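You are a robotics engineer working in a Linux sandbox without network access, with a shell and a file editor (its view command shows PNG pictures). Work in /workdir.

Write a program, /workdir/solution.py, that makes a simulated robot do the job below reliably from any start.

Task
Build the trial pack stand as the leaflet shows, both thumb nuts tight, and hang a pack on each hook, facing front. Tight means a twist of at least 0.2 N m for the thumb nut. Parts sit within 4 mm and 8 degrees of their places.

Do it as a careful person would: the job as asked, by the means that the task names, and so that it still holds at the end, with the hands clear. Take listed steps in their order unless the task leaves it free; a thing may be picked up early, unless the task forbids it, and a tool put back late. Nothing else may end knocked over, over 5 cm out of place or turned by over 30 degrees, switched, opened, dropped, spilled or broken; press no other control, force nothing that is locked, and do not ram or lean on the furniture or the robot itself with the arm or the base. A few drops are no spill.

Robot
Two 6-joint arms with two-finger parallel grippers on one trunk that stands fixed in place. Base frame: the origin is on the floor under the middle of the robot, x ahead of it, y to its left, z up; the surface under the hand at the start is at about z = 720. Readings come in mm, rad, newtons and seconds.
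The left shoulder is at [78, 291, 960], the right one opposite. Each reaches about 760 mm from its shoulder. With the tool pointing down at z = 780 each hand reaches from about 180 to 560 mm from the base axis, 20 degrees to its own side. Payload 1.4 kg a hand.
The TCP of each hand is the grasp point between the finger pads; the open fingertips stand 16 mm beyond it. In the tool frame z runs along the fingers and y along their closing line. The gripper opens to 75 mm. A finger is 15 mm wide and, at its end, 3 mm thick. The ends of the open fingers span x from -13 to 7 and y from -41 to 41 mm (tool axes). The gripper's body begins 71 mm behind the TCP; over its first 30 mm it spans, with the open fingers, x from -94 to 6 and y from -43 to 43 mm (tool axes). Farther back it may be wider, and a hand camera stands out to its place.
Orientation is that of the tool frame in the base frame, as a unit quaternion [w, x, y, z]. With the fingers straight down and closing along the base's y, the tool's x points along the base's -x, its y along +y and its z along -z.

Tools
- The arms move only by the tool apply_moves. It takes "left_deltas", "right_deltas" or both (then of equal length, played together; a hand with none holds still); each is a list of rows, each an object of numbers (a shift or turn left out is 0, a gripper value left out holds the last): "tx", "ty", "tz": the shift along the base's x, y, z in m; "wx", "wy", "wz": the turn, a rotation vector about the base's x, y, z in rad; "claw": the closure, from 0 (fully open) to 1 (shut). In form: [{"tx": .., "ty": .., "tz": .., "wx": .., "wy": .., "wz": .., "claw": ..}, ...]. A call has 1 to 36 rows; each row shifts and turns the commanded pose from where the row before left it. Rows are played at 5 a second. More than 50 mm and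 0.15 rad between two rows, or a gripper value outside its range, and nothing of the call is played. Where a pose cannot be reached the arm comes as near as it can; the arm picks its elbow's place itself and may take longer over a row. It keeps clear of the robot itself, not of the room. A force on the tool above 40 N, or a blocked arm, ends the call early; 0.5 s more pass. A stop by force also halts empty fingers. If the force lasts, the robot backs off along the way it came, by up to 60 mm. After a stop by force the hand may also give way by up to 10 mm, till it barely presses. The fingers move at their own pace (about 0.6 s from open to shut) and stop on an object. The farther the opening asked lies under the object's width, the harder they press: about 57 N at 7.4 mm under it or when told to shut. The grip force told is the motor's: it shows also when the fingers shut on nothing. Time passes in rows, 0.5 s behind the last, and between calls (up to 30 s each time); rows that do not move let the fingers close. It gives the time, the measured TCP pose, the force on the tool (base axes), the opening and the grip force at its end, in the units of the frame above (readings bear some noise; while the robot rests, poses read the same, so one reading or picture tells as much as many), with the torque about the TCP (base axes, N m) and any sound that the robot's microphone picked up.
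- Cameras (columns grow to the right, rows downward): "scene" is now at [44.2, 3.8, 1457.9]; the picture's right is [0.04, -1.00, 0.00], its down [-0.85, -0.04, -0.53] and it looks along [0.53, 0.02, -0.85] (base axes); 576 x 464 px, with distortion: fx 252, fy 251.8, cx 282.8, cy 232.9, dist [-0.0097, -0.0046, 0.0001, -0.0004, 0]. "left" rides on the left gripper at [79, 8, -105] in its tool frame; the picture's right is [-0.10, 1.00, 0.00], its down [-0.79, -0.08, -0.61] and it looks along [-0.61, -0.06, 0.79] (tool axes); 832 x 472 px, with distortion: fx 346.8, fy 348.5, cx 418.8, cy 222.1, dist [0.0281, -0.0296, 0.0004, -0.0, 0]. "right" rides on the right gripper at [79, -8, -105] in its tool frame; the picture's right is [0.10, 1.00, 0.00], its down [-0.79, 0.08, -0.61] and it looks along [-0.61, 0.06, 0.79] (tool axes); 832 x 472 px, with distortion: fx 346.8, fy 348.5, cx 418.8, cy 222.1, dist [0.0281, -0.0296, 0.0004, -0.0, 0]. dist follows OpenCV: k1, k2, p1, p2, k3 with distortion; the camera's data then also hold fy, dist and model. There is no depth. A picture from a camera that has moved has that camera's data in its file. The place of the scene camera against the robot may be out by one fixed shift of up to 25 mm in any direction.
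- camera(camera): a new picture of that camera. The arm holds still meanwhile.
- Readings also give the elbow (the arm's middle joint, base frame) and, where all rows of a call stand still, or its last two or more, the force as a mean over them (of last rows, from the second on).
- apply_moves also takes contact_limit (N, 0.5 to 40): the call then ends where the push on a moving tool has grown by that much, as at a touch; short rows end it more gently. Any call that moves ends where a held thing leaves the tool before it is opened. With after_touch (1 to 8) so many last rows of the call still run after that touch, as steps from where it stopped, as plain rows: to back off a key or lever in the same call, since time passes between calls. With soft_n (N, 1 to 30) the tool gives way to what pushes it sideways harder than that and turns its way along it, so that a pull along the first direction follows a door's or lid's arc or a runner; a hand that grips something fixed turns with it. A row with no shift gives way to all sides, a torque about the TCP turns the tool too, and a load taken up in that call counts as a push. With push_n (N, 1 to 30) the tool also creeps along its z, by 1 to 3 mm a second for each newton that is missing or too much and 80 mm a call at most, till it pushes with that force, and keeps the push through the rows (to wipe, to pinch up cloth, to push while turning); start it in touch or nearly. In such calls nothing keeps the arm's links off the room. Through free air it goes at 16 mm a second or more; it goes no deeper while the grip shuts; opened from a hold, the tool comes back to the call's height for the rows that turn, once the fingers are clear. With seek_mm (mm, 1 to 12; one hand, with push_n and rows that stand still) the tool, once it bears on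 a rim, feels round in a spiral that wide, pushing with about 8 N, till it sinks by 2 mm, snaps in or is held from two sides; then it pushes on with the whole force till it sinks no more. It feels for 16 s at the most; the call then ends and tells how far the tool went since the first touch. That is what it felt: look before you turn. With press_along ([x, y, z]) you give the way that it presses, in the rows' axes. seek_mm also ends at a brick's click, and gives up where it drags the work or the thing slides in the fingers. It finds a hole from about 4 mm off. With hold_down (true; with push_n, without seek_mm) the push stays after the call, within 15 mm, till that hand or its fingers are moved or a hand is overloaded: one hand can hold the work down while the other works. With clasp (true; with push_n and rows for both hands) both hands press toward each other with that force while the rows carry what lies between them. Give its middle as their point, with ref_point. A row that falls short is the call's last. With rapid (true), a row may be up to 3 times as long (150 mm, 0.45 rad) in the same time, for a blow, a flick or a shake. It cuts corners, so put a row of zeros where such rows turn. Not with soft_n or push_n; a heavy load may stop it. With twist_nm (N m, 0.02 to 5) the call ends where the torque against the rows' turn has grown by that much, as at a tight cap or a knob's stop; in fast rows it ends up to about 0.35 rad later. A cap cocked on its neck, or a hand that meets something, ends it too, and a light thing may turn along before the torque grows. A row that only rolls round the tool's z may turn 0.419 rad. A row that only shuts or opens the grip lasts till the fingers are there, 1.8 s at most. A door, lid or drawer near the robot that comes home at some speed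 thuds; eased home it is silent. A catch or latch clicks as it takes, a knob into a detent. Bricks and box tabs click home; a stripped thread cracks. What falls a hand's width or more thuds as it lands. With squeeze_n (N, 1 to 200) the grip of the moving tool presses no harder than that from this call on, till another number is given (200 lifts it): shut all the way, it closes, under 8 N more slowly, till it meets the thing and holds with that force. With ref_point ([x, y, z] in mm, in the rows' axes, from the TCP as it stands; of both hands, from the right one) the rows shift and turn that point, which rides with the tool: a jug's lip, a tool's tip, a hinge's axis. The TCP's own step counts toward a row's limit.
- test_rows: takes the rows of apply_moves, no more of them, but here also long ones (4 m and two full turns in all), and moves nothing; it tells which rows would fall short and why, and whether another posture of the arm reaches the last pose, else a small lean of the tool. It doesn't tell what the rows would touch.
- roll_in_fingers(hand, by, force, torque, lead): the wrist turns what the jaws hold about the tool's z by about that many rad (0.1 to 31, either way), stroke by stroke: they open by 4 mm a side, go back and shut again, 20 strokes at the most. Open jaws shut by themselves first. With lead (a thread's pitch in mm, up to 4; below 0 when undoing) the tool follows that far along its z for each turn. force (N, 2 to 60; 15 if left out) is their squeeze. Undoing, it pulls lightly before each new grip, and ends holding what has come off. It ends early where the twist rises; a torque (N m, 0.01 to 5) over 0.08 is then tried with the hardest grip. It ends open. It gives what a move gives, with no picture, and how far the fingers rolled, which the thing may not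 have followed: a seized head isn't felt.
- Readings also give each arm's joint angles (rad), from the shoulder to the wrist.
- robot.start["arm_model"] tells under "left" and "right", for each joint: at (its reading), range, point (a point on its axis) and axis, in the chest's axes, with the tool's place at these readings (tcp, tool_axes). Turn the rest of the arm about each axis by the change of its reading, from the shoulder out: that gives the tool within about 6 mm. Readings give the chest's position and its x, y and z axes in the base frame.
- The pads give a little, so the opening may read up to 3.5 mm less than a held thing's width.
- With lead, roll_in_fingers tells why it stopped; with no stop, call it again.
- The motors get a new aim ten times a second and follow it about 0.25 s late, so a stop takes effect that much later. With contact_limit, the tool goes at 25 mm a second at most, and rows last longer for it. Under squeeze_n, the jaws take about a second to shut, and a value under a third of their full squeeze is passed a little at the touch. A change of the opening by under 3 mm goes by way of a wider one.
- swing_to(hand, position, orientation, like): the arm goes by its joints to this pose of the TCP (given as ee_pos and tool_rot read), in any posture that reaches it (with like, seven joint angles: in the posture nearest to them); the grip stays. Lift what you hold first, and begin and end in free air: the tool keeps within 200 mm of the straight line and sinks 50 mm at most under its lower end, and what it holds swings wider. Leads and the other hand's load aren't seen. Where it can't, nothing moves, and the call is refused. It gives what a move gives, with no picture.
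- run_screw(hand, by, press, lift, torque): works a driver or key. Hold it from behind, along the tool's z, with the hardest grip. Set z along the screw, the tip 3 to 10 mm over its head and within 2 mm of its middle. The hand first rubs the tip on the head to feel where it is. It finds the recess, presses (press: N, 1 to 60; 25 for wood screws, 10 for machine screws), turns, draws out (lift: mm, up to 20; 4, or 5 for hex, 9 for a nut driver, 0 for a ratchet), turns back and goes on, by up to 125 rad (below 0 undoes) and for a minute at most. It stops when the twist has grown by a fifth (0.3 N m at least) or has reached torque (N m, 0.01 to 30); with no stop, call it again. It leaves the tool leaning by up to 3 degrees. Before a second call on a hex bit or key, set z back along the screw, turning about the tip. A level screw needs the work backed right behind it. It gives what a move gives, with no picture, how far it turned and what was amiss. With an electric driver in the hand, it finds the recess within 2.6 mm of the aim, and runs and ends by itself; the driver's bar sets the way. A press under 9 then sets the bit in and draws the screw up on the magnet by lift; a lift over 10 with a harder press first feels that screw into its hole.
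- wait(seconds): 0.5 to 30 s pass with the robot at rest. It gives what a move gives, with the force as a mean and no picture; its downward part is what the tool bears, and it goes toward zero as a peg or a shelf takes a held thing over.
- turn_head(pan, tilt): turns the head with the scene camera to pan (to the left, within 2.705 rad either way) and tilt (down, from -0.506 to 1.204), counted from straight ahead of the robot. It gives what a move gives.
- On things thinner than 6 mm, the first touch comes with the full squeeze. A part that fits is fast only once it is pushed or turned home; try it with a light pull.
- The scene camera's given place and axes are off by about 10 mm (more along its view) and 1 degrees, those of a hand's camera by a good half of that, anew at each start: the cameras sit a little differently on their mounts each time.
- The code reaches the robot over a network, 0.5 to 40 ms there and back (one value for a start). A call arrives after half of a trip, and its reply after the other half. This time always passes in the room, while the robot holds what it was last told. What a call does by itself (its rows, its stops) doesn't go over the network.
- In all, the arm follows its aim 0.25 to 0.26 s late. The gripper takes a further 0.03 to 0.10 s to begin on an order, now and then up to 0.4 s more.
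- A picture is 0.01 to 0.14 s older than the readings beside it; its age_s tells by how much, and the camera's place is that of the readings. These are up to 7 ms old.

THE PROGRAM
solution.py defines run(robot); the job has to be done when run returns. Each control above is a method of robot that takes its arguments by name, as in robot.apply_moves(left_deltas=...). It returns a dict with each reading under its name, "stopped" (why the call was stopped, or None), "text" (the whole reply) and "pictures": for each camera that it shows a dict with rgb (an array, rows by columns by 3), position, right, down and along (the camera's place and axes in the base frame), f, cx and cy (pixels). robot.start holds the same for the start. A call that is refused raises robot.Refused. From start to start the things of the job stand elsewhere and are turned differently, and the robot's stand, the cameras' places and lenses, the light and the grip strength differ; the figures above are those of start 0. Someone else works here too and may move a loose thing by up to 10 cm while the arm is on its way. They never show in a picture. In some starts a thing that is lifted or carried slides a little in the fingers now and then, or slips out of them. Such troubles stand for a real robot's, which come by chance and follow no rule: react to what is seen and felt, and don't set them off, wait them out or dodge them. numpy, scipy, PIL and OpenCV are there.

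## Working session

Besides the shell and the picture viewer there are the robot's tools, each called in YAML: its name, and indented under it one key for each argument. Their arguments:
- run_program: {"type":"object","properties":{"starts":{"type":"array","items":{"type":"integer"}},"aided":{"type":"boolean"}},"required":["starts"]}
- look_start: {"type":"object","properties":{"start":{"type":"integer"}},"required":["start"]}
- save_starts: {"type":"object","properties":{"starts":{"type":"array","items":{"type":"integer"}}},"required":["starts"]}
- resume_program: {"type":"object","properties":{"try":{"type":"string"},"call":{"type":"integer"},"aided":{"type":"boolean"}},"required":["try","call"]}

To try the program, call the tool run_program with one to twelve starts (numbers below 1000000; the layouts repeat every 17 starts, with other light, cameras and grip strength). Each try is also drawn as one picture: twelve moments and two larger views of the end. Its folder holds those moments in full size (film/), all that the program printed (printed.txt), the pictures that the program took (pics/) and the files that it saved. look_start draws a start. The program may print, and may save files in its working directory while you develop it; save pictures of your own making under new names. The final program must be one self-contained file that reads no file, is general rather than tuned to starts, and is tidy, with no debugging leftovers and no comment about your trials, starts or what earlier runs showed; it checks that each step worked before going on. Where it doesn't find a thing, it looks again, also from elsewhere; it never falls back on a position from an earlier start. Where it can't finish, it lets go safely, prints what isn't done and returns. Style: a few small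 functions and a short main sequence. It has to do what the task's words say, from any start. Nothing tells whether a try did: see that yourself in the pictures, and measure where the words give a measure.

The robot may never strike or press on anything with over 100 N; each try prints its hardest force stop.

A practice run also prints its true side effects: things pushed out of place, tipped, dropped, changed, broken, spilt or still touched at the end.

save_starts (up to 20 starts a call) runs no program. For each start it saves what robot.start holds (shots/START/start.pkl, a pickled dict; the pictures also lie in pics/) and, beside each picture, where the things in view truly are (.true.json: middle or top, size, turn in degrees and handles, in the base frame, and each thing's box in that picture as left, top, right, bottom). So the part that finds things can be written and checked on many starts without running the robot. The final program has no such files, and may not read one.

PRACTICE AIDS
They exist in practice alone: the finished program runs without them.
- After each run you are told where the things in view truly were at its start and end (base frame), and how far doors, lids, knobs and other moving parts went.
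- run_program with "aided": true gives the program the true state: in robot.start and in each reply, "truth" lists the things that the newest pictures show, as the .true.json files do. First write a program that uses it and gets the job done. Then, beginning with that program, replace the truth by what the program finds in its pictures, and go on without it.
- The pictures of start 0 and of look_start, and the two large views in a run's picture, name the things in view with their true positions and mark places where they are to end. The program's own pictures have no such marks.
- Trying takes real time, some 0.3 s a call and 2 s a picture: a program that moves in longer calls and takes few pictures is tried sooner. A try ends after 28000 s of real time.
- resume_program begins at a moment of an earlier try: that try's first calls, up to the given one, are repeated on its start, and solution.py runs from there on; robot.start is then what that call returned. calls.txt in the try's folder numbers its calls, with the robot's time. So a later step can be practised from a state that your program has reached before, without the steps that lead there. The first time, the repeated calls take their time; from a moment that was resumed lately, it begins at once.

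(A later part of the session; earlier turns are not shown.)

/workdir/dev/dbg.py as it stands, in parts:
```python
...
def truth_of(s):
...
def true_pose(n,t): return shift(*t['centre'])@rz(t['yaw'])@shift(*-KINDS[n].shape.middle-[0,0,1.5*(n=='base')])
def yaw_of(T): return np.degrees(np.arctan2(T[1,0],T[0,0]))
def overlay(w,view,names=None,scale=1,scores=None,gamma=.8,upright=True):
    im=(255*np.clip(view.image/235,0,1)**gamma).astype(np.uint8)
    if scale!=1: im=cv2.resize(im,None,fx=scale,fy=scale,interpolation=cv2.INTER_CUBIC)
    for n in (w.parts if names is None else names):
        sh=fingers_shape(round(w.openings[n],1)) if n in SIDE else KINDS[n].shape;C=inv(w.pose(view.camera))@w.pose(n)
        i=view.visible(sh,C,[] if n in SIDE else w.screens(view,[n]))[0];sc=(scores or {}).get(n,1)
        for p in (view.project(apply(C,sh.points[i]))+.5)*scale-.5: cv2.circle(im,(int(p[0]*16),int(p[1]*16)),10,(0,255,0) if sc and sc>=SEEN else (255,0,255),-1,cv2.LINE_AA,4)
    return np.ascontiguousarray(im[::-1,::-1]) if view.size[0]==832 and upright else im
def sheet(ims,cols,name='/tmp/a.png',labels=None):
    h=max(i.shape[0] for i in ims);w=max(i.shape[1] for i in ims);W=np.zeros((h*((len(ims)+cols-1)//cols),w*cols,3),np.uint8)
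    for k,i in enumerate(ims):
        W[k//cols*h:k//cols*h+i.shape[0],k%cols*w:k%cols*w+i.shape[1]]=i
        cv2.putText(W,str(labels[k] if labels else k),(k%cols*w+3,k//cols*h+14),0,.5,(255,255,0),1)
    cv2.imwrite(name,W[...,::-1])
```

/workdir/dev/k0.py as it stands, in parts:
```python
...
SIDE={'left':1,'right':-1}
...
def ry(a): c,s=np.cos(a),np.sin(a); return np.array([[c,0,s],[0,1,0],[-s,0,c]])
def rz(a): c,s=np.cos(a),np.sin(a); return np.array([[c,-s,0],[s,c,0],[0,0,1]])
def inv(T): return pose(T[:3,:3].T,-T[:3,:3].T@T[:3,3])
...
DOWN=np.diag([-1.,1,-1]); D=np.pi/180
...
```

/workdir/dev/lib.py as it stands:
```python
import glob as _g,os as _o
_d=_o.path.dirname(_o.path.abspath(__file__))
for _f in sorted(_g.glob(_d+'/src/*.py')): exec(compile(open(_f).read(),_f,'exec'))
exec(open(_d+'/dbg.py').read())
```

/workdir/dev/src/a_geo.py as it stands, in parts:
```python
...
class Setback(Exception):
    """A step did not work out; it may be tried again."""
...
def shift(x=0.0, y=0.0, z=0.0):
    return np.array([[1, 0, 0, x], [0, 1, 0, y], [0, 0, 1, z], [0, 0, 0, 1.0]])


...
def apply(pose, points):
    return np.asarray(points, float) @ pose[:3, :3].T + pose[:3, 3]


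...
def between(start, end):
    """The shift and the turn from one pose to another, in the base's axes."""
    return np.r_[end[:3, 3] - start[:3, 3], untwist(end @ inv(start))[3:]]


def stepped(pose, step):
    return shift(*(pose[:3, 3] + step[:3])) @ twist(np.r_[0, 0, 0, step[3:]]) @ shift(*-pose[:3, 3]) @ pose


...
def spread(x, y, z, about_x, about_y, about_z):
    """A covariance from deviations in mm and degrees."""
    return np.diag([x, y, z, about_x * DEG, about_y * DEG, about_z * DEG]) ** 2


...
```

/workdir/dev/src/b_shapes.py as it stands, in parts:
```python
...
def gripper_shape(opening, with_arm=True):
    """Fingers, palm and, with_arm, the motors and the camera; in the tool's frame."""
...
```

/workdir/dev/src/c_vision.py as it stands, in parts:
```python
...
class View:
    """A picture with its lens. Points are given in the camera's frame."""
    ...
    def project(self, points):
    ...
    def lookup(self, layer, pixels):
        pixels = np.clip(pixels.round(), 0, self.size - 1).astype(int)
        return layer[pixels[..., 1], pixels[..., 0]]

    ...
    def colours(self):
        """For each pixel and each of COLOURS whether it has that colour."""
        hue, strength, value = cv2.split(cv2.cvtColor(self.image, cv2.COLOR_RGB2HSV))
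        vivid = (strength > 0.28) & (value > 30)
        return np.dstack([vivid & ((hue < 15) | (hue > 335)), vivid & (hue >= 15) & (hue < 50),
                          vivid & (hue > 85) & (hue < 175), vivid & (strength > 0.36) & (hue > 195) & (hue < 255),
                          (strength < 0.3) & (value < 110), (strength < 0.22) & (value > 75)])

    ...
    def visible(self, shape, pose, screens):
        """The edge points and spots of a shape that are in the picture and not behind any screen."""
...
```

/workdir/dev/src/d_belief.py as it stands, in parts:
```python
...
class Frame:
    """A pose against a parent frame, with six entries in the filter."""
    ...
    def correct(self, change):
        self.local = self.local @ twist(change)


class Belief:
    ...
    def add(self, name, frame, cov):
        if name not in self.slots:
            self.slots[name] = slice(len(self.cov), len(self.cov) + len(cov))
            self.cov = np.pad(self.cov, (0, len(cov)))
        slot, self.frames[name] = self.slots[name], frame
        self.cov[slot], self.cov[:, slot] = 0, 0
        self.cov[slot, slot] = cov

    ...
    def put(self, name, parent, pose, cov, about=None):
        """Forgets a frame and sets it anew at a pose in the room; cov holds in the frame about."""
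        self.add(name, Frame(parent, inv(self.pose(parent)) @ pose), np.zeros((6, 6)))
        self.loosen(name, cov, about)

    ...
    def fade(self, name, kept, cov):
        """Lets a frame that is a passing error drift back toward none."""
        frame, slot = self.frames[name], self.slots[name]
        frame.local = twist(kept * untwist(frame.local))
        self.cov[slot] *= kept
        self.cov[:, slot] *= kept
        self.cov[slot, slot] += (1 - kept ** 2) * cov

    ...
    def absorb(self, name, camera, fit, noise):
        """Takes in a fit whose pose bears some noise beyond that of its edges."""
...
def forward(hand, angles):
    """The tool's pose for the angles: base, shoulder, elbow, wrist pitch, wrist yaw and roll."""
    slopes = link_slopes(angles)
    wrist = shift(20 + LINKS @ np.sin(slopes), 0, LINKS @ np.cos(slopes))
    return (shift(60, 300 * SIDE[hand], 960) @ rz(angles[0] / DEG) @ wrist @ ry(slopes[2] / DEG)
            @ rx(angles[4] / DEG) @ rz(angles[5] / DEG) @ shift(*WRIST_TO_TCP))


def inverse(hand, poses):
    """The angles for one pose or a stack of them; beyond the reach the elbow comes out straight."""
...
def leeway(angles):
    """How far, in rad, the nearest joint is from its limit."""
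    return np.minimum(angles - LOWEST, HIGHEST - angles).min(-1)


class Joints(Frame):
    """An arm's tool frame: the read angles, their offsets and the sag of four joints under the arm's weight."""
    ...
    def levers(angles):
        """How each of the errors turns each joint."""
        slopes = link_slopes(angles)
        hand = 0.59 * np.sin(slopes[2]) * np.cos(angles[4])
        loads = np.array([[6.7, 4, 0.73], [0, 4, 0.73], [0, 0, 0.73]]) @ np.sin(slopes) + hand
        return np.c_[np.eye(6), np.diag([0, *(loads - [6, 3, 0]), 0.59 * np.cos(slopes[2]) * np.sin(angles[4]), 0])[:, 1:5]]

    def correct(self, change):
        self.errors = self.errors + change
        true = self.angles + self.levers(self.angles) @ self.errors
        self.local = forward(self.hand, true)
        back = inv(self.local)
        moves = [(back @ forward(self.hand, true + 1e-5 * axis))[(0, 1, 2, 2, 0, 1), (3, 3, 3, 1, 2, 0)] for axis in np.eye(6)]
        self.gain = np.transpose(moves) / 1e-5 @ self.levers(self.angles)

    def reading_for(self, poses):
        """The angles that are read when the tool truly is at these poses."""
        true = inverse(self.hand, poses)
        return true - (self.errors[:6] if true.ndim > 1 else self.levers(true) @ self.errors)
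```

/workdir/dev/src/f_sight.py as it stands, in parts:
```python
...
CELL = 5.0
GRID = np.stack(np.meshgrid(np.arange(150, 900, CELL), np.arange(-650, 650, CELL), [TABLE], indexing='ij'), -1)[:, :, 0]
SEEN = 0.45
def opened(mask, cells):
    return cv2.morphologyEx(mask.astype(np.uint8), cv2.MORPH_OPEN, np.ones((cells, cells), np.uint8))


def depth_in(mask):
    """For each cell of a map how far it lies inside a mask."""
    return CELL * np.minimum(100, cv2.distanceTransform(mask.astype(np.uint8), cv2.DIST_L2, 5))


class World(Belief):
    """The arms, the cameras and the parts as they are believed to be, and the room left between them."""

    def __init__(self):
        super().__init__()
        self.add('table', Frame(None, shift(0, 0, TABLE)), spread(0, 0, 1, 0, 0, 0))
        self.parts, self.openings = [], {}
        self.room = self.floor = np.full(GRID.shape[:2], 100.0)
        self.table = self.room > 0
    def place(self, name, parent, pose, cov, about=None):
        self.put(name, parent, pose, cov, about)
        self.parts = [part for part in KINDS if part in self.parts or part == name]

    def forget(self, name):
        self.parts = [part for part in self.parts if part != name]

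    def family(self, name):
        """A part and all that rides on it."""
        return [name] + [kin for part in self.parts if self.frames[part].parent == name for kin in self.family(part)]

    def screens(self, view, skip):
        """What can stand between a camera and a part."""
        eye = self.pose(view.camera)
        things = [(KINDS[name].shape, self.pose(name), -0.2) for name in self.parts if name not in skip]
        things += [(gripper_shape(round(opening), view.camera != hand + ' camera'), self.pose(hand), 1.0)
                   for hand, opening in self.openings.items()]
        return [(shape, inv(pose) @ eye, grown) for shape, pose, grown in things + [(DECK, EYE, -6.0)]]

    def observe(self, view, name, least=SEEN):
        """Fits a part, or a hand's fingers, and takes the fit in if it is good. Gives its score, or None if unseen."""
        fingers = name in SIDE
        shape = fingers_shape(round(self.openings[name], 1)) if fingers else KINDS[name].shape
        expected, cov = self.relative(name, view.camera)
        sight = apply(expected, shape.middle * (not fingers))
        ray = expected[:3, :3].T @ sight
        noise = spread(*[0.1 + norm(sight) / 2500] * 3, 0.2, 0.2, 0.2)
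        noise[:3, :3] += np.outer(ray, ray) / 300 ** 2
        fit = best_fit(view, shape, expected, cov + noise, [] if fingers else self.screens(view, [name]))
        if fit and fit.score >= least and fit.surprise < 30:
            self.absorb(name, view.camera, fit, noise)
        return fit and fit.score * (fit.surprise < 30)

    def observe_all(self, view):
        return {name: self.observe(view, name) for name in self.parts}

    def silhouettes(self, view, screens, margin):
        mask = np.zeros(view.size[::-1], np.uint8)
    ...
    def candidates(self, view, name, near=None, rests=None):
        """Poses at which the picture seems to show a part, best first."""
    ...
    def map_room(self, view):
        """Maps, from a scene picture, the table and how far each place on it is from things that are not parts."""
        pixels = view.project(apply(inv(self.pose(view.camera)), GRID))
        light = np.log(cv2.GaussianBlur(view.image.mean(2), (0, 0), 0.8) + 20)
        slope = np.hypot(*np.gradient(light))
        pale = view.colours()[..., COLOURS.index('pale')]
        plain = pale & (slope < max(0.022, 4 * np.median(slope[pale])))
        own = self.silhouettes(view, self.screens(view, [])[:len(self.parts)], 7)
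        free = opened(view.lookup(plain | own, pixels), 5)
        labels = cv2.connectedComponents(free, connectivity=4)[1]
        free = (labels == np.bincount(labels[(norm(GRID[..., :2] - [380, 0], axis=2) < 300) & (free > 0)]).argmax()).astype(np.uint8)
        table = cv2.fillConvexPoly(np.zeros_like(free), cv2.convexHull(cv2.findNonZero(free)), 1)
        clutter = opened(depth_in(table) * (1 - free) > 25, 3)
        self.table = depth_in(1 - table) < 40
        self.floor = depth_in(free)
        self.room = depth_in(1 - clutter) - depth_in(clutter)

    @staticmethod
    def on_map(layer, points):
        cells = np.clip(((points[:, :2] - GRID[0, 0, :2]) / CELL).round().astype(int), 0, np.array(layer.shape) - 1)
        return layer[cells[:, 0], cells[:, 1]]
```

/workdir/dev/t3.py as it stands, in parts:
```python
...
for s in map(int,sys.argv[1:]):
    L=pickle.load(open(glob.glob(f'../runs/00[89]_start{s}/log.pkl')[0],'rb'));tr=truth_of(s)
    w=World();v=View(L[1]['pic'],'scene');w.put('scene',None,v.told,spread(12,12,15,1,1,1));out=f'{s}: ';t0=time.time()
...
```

View /tmp/b.png

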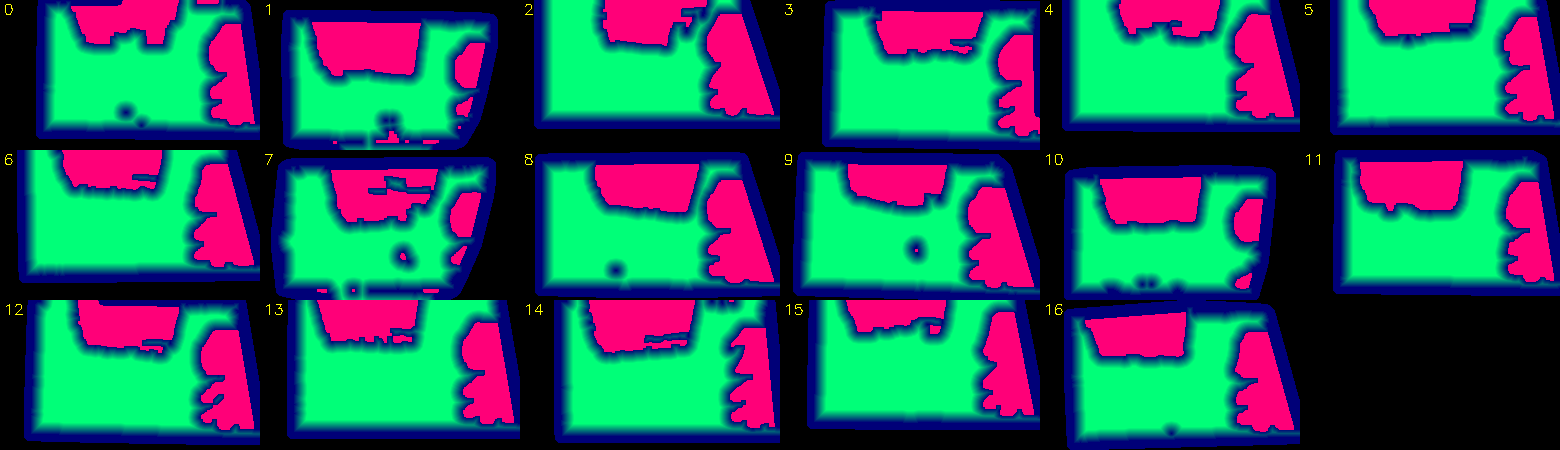

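```bash
cd /workdir/dev; python - <<'E'
from lib import *
np.set_printoptions(precision=5)
L=pickle.load(open('../runs/008_start0/log.pkl','rb'))
r=L[3]['read'];print({k:v for k,v in r.items() if k not in('pictures','truth','text','arm_model')})
print({k:v for k,v in L[3]['pic'].items() if k!='rgb'})
print(L[0]['read'].keys())
from scipy.spatial.transform import Rotation
for e in L[2:14:3]:
    r=e['read']
    for h in SIDE:
        T=shift(*r[h+'_ee_pos']);T[:3,:3]=Rotation.from_quat(np.roll(r[h+'_tool_rot'],-1)).as_matrix()
        print(h,inverse(h,T)-r[h+'_joint angles'][:6], between(forward(h,inverse(h,T)),T).round(3))
E
sed -n '/^class X/,$p' k0.py | head -90
```

```text
{'stopped': None, 'clock': 15.4, 'left_ee_pos': [368.4, 300.5, 970.0], 'left_tool_rot': [0.041, -0.001, 0.999, 0.0], 'left_ft_force': [-0.1, -0.6, -1.5], 'left_wrist_torque': [0.01, 0.01, 0.0], 'left_width': 75.0, 'left_grasp_force': 0.1, 'left_joint angles': [-0.002, 0.232, 0.0, 1.595, 1.234, 1.571, 0.0], 'left_elbow': [140.9, 300.0, 1217.0], 'right_ee_pos': [134.8, -506.4, 1000.2], 'right_tool_rot': [0.032, 0.575, 0.817, -0.024], 'right_ft_force': [1.0, -2.4, 0.9], 'right_wrist_torque': [-0.02, 0.01, -0.07], 'right_width': 75.0, 'right_grasp_force': 0.0, 'right_joint angles': [-1.222, -0.105, 0.0, 1.833, 1.332, 1.573, 0.003], 'right_elbow': [57.1, -293.1, 1223.0], "left joints allow a turn about the tool's z of": [2.094, -2.094], 'chest position': [0.1, -0.0, 960.1], 'chest axes': [[1.0, 0.0, 0.0], [0.0, 1.0, 0.0], [0.0, 0.0, 1.0]], 'head pan, tilt': [0.002, 1.052]}
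{'position': array([ 280.9,  308.5, 1068.3]), 'right': array([0.094 , 0.9955, 0.0082]), 'down': array([ 0.7356, -0.075 ,  0.6733]), 'along': array([ 0.6709, -0.0573, -0.7393]), 'f': 346.8, 'cx': 418.8, 'cy': 222.1, 'fy': 348.5, 'dist': array([ 0.0281, -0.0296,  0.0004, -0.    ,  0.    ]), 'model': 'radial', 'age_s': 0.038}
dict_keys(['stopped', 'text', 'clock', 'left_ee_pos', 'left_tool_rot', 'left_ft_force', 'left_wrist_torque', 'left_width', 'left_grasp_force', 'left_joint angles', 'left_elbow', 'right_ee_pos', 'right_tool_rot', 'right_ft_force', 'right_wrist_torque', 'right_width', 'right_grasp_force', 'right_joint angles', 'right_elbow', 'chest position', 'chest axes', 'head pan, tilt', 'truth', 'pictures', 'arm_model'])
left [ 0.00315 -0.00167  1.69977 -0.28818 -1.40963 -1.57585] [-0.  0.  0.  0.  0.  0.]
right [-0.00029  0.00182  1.8322  -0.50041 -1.32924 -1.56886] [0. 0. 0. 0. 0. 0.]
left [-1.2146  -0.00005  1.26104 -0.2293  -1.02929 -1.5702 ] [ 0. -0. -0.  0.  0.  0.]
right [-0.00029  0.00182  1.8322  -0.50141 -1.32924 -1.56886] [0. 0. 0. 0. 0. 0.]
left [ 2.44741 -0.0005   1.83744 -0.51256 -1.32711 -1.56882] [-0.  0.  0.  0.  0.  0.]
right [ 0.00162  0.00027  1.69541 -0.2808  -1.41794 -1.55966] [-0.  0.  0.  0.  0.  0.]
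left [ 2.44741 -0.0005   1.83744 -0.51256 -1.32711 -1.56882] [-0.  0.  0.  0.  0.  0.]
right [-0.00127  0.00165  1.24142 -0.20107 -1.03651 -1.56714] [-0. -0. -0.  0.  0.  0.]
class X:
    def __init__(s,robot):
        s.r=robot; s.last=robot.start; s.log=[]
        s.cmd={h:rdpose(robot.start,h) for h in SIDE}
    def rows(s,A,B,claw=None,step=35,turn=.13):
        d=B[:3,3]-A[:3,3]; w=rv(B[:3,:3]@A[:3,:3].T)
        n=int(max(np.linalg.norm(d)/step,np.linalg.norm(w)/turn))+1
        row=dict(tx=d[0]/n/1e3,ty=d[1]/n/1e3,tz=d[2]/n/1e3,wx=w[0]/n,wy=w[1]/n,wz=w[2]/n)
        if claw is not None: row['claw']=claw
        return [row]*n
    def move(s,h,T,claw=None,step=35,quiet=False,tail=0,**kw):
        rows=s.rows(s.cmd[h],T,claw,step)+[{}]*tail
        for i in range(0,len(rows),36): r=s.r.apply_moves(**{h+'_deltas':rows[i:i+36]},**kw)
        s.cmd[h]=T.copy(); s.last=r; M=rdpose(r,h)
        if not quiet: print(h,T[:3,3].round(1),'err',(M-T)[:3,3].round(1),(rv(M[:3,:3]@T[:3,:3].T)/D).round(2),r['stopped'],'F',r[h+'_ft_force'],'w',r[h+'_width'],r[h+'_grasp_force'])
        if r['stopped'] or np.linalg.norm((M-T)[:3,3])>15: s.cmd[h]=M
        return r
    def pic(s,c,tag=''):
        p=s.r.camera(camera=c)['pictures'][c]
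        s.log.append(dict(cam=c,tag=tag,pic=p,read={k:v for k,v in s.last.items() if k not in('pictures','text')},cmd={h:s.cmd[h].copy() for h in SIDE}))
        return p
    def save(s): pickle.dump(s.log,open('log.pkl','wb'))
```

```bash
cd /workdir/dev; python - <<'E'
s=open('src/f_sight.py').read()
s=s.replace("""        clutter = opened(depth_in(table) * (1 - free) > 25, 3)
""","""        clutter = opened(depth_in(table) * (1 - free) > 25, 7) * (GRID[..., 0] > 260)
""")
s=s.replace("""    @staticmethod
    def on_map(layer, points):
        cells = np.clip(((points[:, :2] - GRID[0, 0, :2]) / CELL).round().astype(int), 0, np.array(layer.shape) - 1)
        return layer[cells[:, 0], cells[:, 1]]
""","")
s=s.replace('''class World(Belief):''','''def cells(points):
    return np.clip(((points[..., :2] - GRID[0, 0, :2]) / CELL).round().astype(np.int32), 0, np.array(GRID.shape[:2]) - 1)


def on_map(layer, points):
    return layer[tuple(np.moveaxis(cells(points), -1, 0))]


class World(Belief):''')
s=s.replace('''        if fit and fit.score >= least and fit.surprise < 30:
            self.absorb(name, view.camera, fit, noise)
        return fit and fit.score * (fit.surprise < 30)
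''','''        if fit is None:
            return None
        score = fit.score * (fit.surprise < 30) * (fingers or self.painted(view, name, fit.pose) >= 0.5)
        if score >= least:
            self.absorb(name, view.camera, fit, noise)
        return score

    def painted(self, view, name, pose):
        """The share of a part's spots that have their colour if it is at this pose in the camera's frame."""
        shape = KINDS[name].shape
        spots = view.visible(shape, pose, self.screens(view, [name]))[1]
        spots = spots[shape.colours[spots] < COLOURS.index('dark')]
        votes = view.lookup(view.colours(), view.project(apply(pose, shape.spots[spots])))
        return (votes[np.arange(len(spots)), shape.colours[spots]].sum() + 1) / (len(spots) + 1)
''')
s=s.replace('''    def observe_all(self, view):
        return {name: self.observe(view, name) for name in self.parts}

''','')
open('src/f_sight.py','w').write(s.rstrip('\n')+'\n\n\n')
E
cat > src/g_arms.py <<'E'
# ---------------------------------------------------------------- moving the arms

OTHER = {'left': 'right', 'right': 'left'}
WOBBLE = spread(0.8, 0.8, 0.8, 0.25, 0.25, 0.25)
JOINT_REACH = np.array([400, 450, 350, 240, 170, 120])
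LEEWAY = 0.05


def read_angles(reply, hand):
    pose = forward(hand, np.delete(reply[hand + '_joint angles'], 2))
    pose[:3, 3] = reply[hand + '_ee_pos']
    return inverse(hand, pose)


def aimed_at(point, yaw, pitch, back=0.0):
    """The pose of a tool that points at a point from some way back."""
    return shift(*point) @ rz(yaw) @ ry(-pitch) @ DOWN @ shift(0, 0, -back)


def size(step, lever=100.0):
    return np.hypot(norm(step[:3]), lever * norm(step[3:]))


def line(corners, pace):
    """Joint angles along straight lines through some corners, about pace mm apart."""
    path = []
    for start, end in zip(corners, corners[1:]):
        count = int(np.ceil(norm((end - start) * JOINT_REACH) / pace))
        path += list(np.linspace(start, end, count + 1)[1:])
    return path


class Arms(World):
    """Moves the arms between the things on the table. Poses given to it are true ones, not read ones."""

    def __init__(self, robot):
        super().__init__()
        self.robot, self.reply = robot, robot.start
        for hand in SIDE:
            self.add(hand + ' joints', Joints(hand, read_angles(self.reply, hand)), Joints.PRIOR)
            self.add(hand, Frame(hand + ' joints', EYE), WOBBLE)
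            self.openings[hand] = self.reply[hand + '_width']

    def joints(self, hand):
        return self.frames[hand + ' joints']

    def reading(self, hand):
        return forward(hand, self.joints(hand).angles)

    def angles_for(self, hand, tool):
        return self.joints(hand).reading_for(tool @ inv(self.frames[hand].local))

    def held(self, hand):
        return next((part for part in self.parts if self.frames[part].parent == hand), None)

    def read(self, reply):
        self.reply = reply
        for hand in SIDE:
            joints, angles = self.joints(hand), read_angles(reply, hand)
            kept = np.exp(-norm((angles - joints.angles) * JOINT_REACH) / 200)
            joints.angles, self.openings[hand] = angles, reply[hand + '_width']
            joints.correct(0)
            self.fade(hand, kept, WOBBLE)
        return reply['stopped']

    def play(self, hand, steps, opening=None, pace=45.0, **options):
        """Shifts and turns the commanded pose step by step. Gives the reason if it was stopped."""
        rows = []
        for step in np.array(steps, float):
            count = int(max(norm(step[:3]) / pace, norm(step[3:]) / 0.145)) + 1
            row = dict(zip(('tx', 'ty', 'tz', 'wx', 'wy', 'wz'), map(float, np.r_[step[:3] / 1000, step[3:]] / count)))
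            rows += [row if opening is None else {**row, 'claw': 1 - opening / 75}] * count
        for first in range(0, len(rows), 36):
            if self.read(self.robot.apply_moves(**{hand + '_deltas': rows[first:first + 36]}, **options)):
                return self.reply['stopped']

    def follow(self, hand, path, **options):
        """Runs through some joint angles."""
        poses = [self.reading(hand)] + [forward(hand, angles) for angles in path]
        return self.play(hand, [between(*pair) for pair in zip(poses, poses[1:])], **options)

    def miss(self, hand, goal):
        return between(self.reading(hand), forward(hand, self.angles_for(hand, goal)))

    def glide(self, hand, goal, leg=20.0, tolerance=0.8, rounds=5, **options):
        """Goes straight to a pose, making up for friction and sag by the readings after each leg."""
        start = self.pose(hand)
        way = between(start, goal)
        for part in np.linspace(0, 1, int(size(way) / leg) + 2)[1:]:
            if part < 1 or size(way) > tolerance:
                self.insist(self.play(hand, [self.miss(hand, stepped(start, part * way))], **options))
        for _ in range(rounds):
            if size(self.miss(hand, goal)) < tolerance:
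                break
            self.insist(self.play(hand, [0.7 * self.miss(hand, goal)], **options))
        return size(self.miss(hand, goal))

    @staticmethod
    def insist(stopped):
        if stopped:
            raise Setback(f'the arm was stopped: {stopped}')

    def jaws(self, hand, opening, **options):
        self.play(hand, np.zeros((2, 6)), opening, **options)

    def bodies(self, hand, opening=None):
        """What moves with a hand: shapes and their poses in the tool's frame."""
        back = inv(self.pose(hand))
        return ([(gripper_shape(round(max(opening or 0, self.openings[hand]))), EYE)]
                + [(KINDS[name].shape, back @ self.pose(name)) for name in self.family(hand)[1:]])

    def obstacles(self, *skip):
        """The shapes and poses of all things but these and what rides on them."""
        skip = [name for thing in skip for name in self.family(thing)]
        return ([(KINDS[name].shape, self.pose(name)) for name in self.parts if name not in skip] + [(DECK, EYE)]
                + [(gripper_shape(round(self.openings[hand])), self.pose(hand)) for hand in SIDE if hand not in skip])

    def clearance(self, bodies, tool, obstacles, limit=30.0):
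        """Things that are not parts are taken to be tall, and taller toward their middle."""
        for shape, offset in bodies:
            pose = tool @ offset
            dots = apply(pose, shape.dots)
            room, height = on_map(self.room, dots), dots[:, 2] - TABLE
            limit = min(limit, height.min(), np.maximum(room, (height - 100 + 1.5 * np.minimum(room, 0)) / 1.5).min())
            for other, where in obstacles:
                limit = gap(shape, pose, other, where, limit) if limit > 0 else limit
        return limit

    def route(self, hand, end, opening):
        """Joint angles that lead to the end clear of all things: directly, over a raised way or round about."""
        joints, bodies, obstacles = self.joints(hand), self.bodies(hand, opening), self.obstacles(hand)
        start, chance = joints.angles, np.random.default_rng(0)
        clear = lambda angles: self.clearance(bodies, joints.true_pose(angles), obstacles, 40)
        ends = [(angles, clear(angles) - 3) for angles in (start, end)]

        def raised(angles, height):
            higher = inverse(hand, shift(0, 0, height) @ forward(hand, angles))
            return higher if leeway(higher) > LEEWAY else angles - [0, height / 400, 0, 0, 0, 0]

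        def safe(angles, margin):
            needed = min(margin, *(room + 0.15 * norm((angles - near) * JOINT_REACH) for near, room in ends))
            return leeway(angles) > min(0, leeway(start)) and clear(angles) >= needed

        ways = [[]] + [[raised(start, up), raised(end, down)] for up, down in
                       sorted(product((0, 50, 110, 180), repeat=2), key=sum)[1:]]
        about = [[raised(start, chance.uniform(0, 80)), raised((start + end) / 2 + chance.normal(0, 0.3, 6), 120),
                  raised(end, chance.uniform(0, 80))] for _ in range(40)]
        for margin, choices in ((38, ways), (22, ways + about), (10, ways + about)):
            for way in choices:
                path = line([start, *way, end], 28)
                if all(safe(path[index], margin) for index in chance.permutation(len(path))):
                    return path
        raise Setback('there is no free way for the arm')

    def travel(self, hand, goal, opening=None):
        """Goes to a pose in free air."""
        end = self.angles_for(hand, goal)
        if leeway(end) < 0:
            raise Setback('a pose is out of reach')
        load = self.held(hand)
        path = self.route(hand, end, opening) or [end]
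        self.insist(self.follow(hand, path if load else path[::-1][::2][::-1], opening=opening))
        if size(self.miss(hand, goal)) > 40:
            raise Setback('the arm fell short')

    def park(self, *hands):
        for hand in hands:
            goal = shift(60, 300 * SIDE[hand]) @ rz(70 * SIDE[hand]) @ aimed_at((220, 0, 1000), 0, 5)
            if size(self.miss(hand, goal)) > 50:
                self.travel(hand, goal)


E
python - <<'E'
s=open('/workdir/dev/src/d_belief.py').read()
s=s.replace('''    def reading_for(self, poses):''','''    def true_pose(self, angles):
        return forward(self.hand, angles + self.levers(angles) @ self.errors)

    def reading_for(self, poses):''')
open('/workdir/dev/src/d_belief.py','w').write(s)
E
cat > t4.py <<'E'
# offline test of the hand-picture pipeline on the sweep logs
from lib import *
class R: pass
ims=[]
for s in map(int,sys.argv[1:]):
    L=pickle.load(open(glob.glob(f'../runs/00[89]_start{s}/log.pkl')[0],'rb'));tr=truth_of(s)
    r=R();r.start=L[0]['read'];w=Arms(r);t0=time.time();out=f'{s}: '
    for h in SIDE:
        v=View(r.start['pictures'][h],h+' camera');w.add(v.camera,Frame(h,inv(w.reading(h))@v.told),spread(5,5,5,.6,.6,.6))
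        out+=f'{h} fingers {w.observe(v,h):.2f} '
    w.read(L[1]['read']);sv=v=View(L[1]['pic'],'scene');w.put('scene',None,v.told,spread(12,12,15,1,1,1))
    for n in ['base','holder','bar']+NUTS+PACKS:
        c=w.candidates(v,n,rests=KINDS[n].rests[:1])
        for sc,T in c:
            w.place(n,'table',T,spread(4,4,.3,.2,.2,5 if KINDS[n].shape.radius<70 else 2.5))
            if (w.observe(v,n) or 0)>=SEEN: break
            w.forget(n)
        if n=='holder':
            w.map_room(v)
            for k,P in IN_HOLDER.items(): w.place(k,'holder',w.pose(n)@P,spread(1,1,.3,1,1,2))
    print(out,round(time.time()-t0,1));t0=time.time();S={n:[] for n in KINDS}
    for e in L[2:]:
        w.read(e['read']);v=View(e['pic'],e['cam']+' camera');sc={n:w.observe(v,n) for n in w.parts}
        for n in sc:
            if sc[n] is not None: S[n].append(int(sc[n]*100))
        if len(sys.argv)==2: ims.append(overlay(w,v,scores=sc))
    for n in w.parts:
        T=w.pose(n);m=apply(T,KINDS[n].shape.middle);t=min([tr[k] for k in tr if KINDS[k] is KINDS[n]],key=lambda t:norm(t['centre']-m))
        print('  ',n,S[n],m-t['centre'],round((yaw_of(T)-t['yaw']+180)%360-180,1))
    print(round(time.time()-t0,1),[(w.joints(h).errors/DEG) for h in SIDE])
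if ims: sheet([cv2.resize(i,None,fx=.75,fy=.75,interpolation=cv2.INTER_AREA) for i in ims],3)
E
python t4.py 2
```

```text
2: left fingers 0.19 right fingers 0.24  13.9
   base [0, 0, 0, 0, 52, 0, 0, 0, 0, 0, 0] [-17.7   1.9  -1.6] -0.5
   holder [0, 0, 0, 0, 0, 0, 0, 0, 9] [-20.7   6.4  -0.1] 0.0
   bar [19, 18, 13, 21, 5, 24, 12, 15, 5, 11] [-16.    1.2   0.5] 179.6
   first nut [0, 0, 0, 0, 0] [-15.7  -0.7  -0. ] -6.0
   second nut [0, 57, 0, 0, 47, 0] [-16.1   0.7  -0. ] -71.0
   orange pack [0, 0, 0, 0, 0] [-15.7   0.7  -0.1] -173.6
   green pack [0, 28, 0, 0, 0, 0, 0, 1, 0] [-15.   -0.7  -0. ] -176.9
   blue pack [0, 0, 12, 0, 0, 0, 0] [-16.3  -1.1  -0. ] 2.5
   left post [2, 26, 30, 3, 3, 26, 35, 18] [-20.7   6.4  -0.1] 0.0
   right post [4, 6, 24, 30, 5, 18, 22] [-21.    6.1  -0.1] 0.0
   first hook [4, 28, 20, 6, 6, 9, 9] [-20.1   6.7  -0.1] 0.0
   second hook [11, 35, 21, 0, 8, 0, 1, 1] [-20.6   6.5  -0.1] 0.0
   third hook [8, 33, 22, 2, 4, 5, 2] [-21.1   6.3  -0.1] 0.0
13.5 [array([ 0.9, -0.4, -0.8, -1.4, -1.4,  2. ,  0. ,  0.2,  0.2,  0.3]), array([-0.8, -1.2, -1.1, -0.7, -0.7,  2.6, -0. ,  0.2,  0.3,  0.3])]
```

View /tmp/a.png

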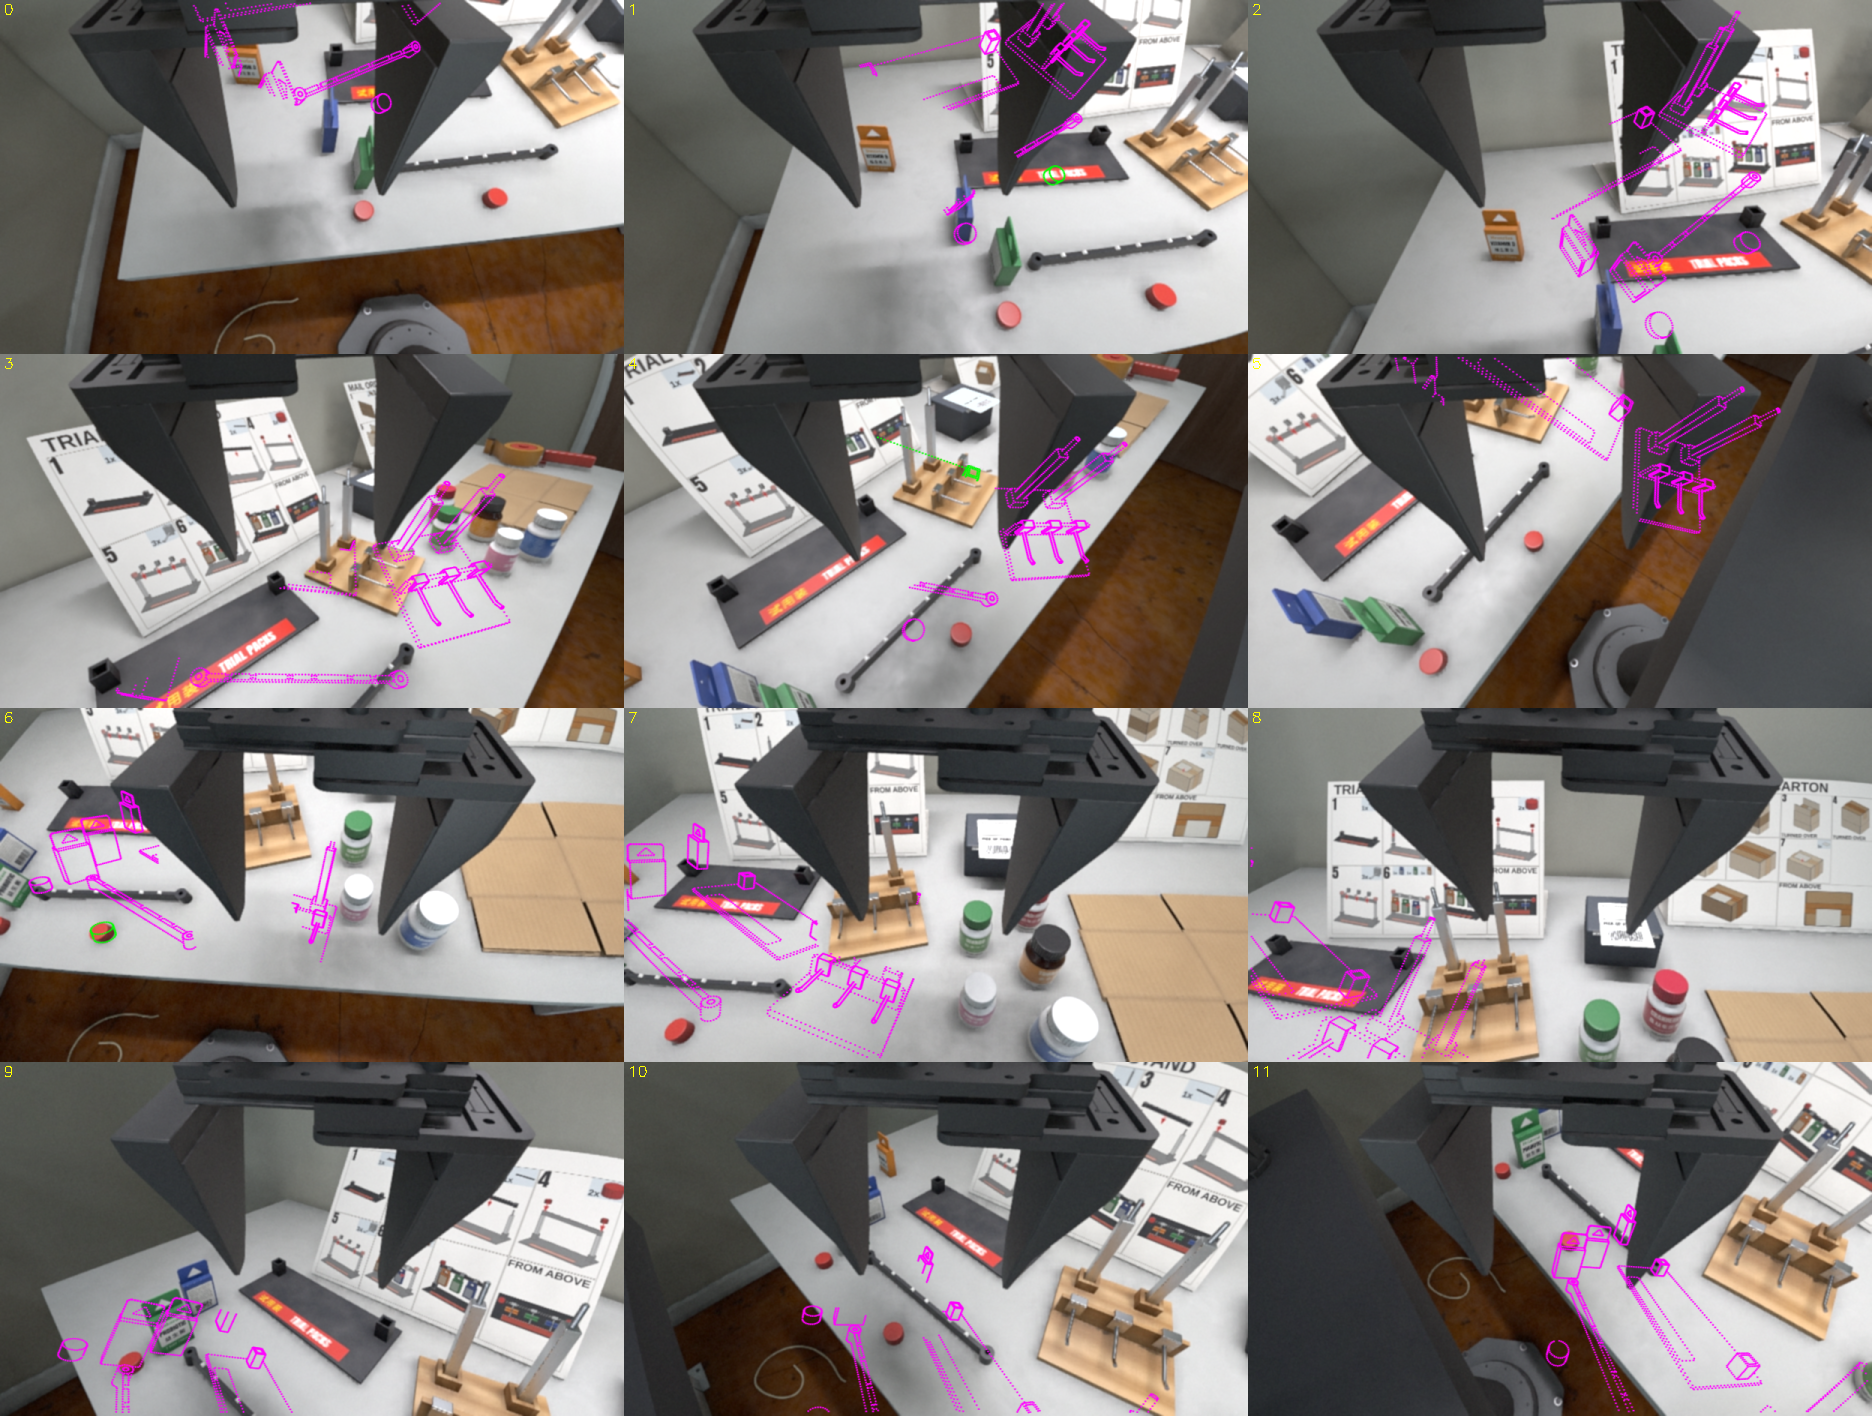

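```bash
cd /workdir/dev; python - <<'E'
from lib import *
np.set_printoptions(precision=3)
from scipy.spatial.transform import Rotation
for f in glob.glob('../runs/00[45]*/log.pkl')[:2]:
  L=pickle.load(open(f,'rb'))
  for e in L[::5]:
    r=e['read'];h=e['cam'] if e['cam'] in SIDE else 'left'
    T=shift(*r[h+'_ee_pos']);T[:3,:3]=Rotation.from_quat(np.roll(r[h+'_tool_rot'],-1)).as_matrix()
    print(h,inverse(h,T), np.delete(r[h+'_joint angles'],2))
E
```

```text
left [-0.852  0.965  1.202  1.073  0.106 -0.849] [0.852 0.963 1.204 1.072 1.464 0.848]
left [-0.851  0.965  1.207  1.064  0.11  -0.848] [0.85  0.967 1.204 1.066 1.461 0.846]
right [ 0.681  0.712  1.674  0.87  -0.092  0.676] [0.682 0.712 1.674 0.869 1.478 0.677]
right [0.323 0.956 1.13  0.707 0.365 0.78 ] [0.323 0.955 1.133 0.705 1.936 0.778]
right [0.058 0.522 1.553 0.302 0.042 0.047] [0.058 0.522 1.553 0.302 1.613 0.047]
right [ 0.83   0.68   1.816  0.739  0.05  -0.557] [ 0.831  0.679  1.817  0.738  1.621 -0.557]
right [ 0.455  0.872  1.301  0.539 -0.274 -0.527] [ 0.456  0.873  1.299  0.541  1.297 -0.527]
left [-0.186  1.021  1.019  0.694  0.098  0.227] [ 0.185  1.019  1.023  0.691  1.473 -0.225]
left [-0.399  0.281  2.037  0.94  -0.487 -1.825] [0.4   0.281 2.035 0.942 2.059 1.826]
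left [-0.084 -0.118  1.84   1.122  1.072  1.224] [ 0.084 -0.12   1.841  1.119  0.499 -1.222]
left [ 0.452 -0.06   1.85   1.348 -0.003  0.149] [-0.452 -0.061  1.852  1.347  1.574 -0.148]
left [-0.858  0.327  1.829  1.331  0.365 -0.795] [0.857 0.328 1.829 1.33  1.206 0.794]
left [-0.81   0.695  1.274  1.213 -0.358 -1.777] [0.812 0.693 1.276 1.213 1.93  1.777]
left [-0.807  0.398  1.805  0.686 -0.387 -1.06 ] [0.808 0.4   1.801 0.689 1.958 1.063]
left [-0.523  0.447  1.709  0.714 -0.021 -0.51 ] [0.524 0.449 1.707 0.716 1.592 0.511]
left [-0.278  0.02   1.821  1.097  0.322  0.989] [ 0.278  0.017  1.824  1.094  1.25  -0.986]
left [-0.423  0.601  1.23   1.16   0.207  1.669] [ 0.424  0.6    1.232  1.157  1.365 -1.669]
right [ 0.849  0.328  1.832  1.328 -0.364  0.791] [0.848 0.328 1.833 1.328 1.206 0.789]
right [ 0.439  0.231  1.824  0.626 -0.392 -1.024] [ 0.44   0.23   1.826  0.623  1.178 -1.023]
right [ 0.697  0.454  1.419  1.003 -0.164 -0.331] [ 0.696  0.454  1.419  1.004  1.407 -0.332]
right [ 0.589  0.481  1.385  1.087 -0.075  0.157] [0.588 0.482 1.384 1.087 1.494 0.155]
right [ 0.741  0.689  1.104  1.202 -0.016  1.26 ] [0.742 0.688 1.107 1.201 1.555 1.262]
right [0.899 0.762 1.164 1.073 0.302 1.677] [0.899 0.761 1.166 1.072 1.873 1.676]
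```

```bash
cd /workdir/dev; python - <<'E'
s=open('src/g_arms.py').read()
s=s.replace("""    pose = forward(hand, np.delete(reply[hand + '_joint angles'], 2))
""","""    angles = np.delete(reply[hand + '_joint angles'], 2) - [0, 0, 0, 0, np.pi / 2, 0]
    pose = forward(hand, angles * np.where([1, 0, 0, 0, 1, 1], -SIDE[hand], 1))
""")
open('src/g_arms.py','w').write(s)
E
python t4.py 2
```

```text
2: left fingers 0.92 right fingers 0.97  14.4
   base [79, 77, 81, 80, 48, 87, 64, 67, 74, 62, 63] [-14.3   3.2  -0.8] 0.5
   holder [73, 77, 77, 77, 38, 78, 59, 52, 62, 56, 38, 50] [-14.3   3.4   0.1] 0.9
   bar [70, 65, 70, 70, 83, 24, 20, 18, 32, 22] [-15.3   0.8   0.8] -179.5
   first nut [85, 82, 84, 39, 30, 27, 20] [-16.6   0.7   0.3] -6.8
   second nut [84, 83, 80, 92, 17, 15, 20, 21] [-15.5   0.7   0.2] -71.2
   orange pack [59, 84, 84, 34, 91, 70, 79] [-17.1   3.4   0. ] -177.6
   green pack [56, 46, 83, 41, 78, 66, 47] [-16.    1.    0.5] -178.2
   blue pack [55, 69, 64, 33, 74, 67, 54, 63] [-16.3   1.8   0.2] 0.6
   left post [77, 75, 70, 69, 7, 69, 74, 60, 75] [-14.3   4.   -0.2] 0.3
   right post [82, 74, 77, 71, 12, 83, 79, 48, 35, 51] [-14.1   4.6  -0. ] 2.0
   first hook [71, 66, 58, 71, 36, 53, 63, 48, 45, 40] [-14.1   2.7   0.5] 1.4
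   second hook [68, 67, 66, 38, 58, 60, 70, 37, 32] [-14.1   2.8   0.5] 0.6
   third hook [78, 79, 63, 38, 65, 63, 74, 38, 36] [-13.9   3.2   0.3] 1.0
4.3 [array([-0.3, -0.1,  0.7,  3. , -1.2, -0.2,  0.1,  0.2,  0.5,  0.3]), array([-0.2, -1. ,  1.3, -0.2, -2.3,  0.7,  0.1,  0.3,  0.8,  0.3])]
```

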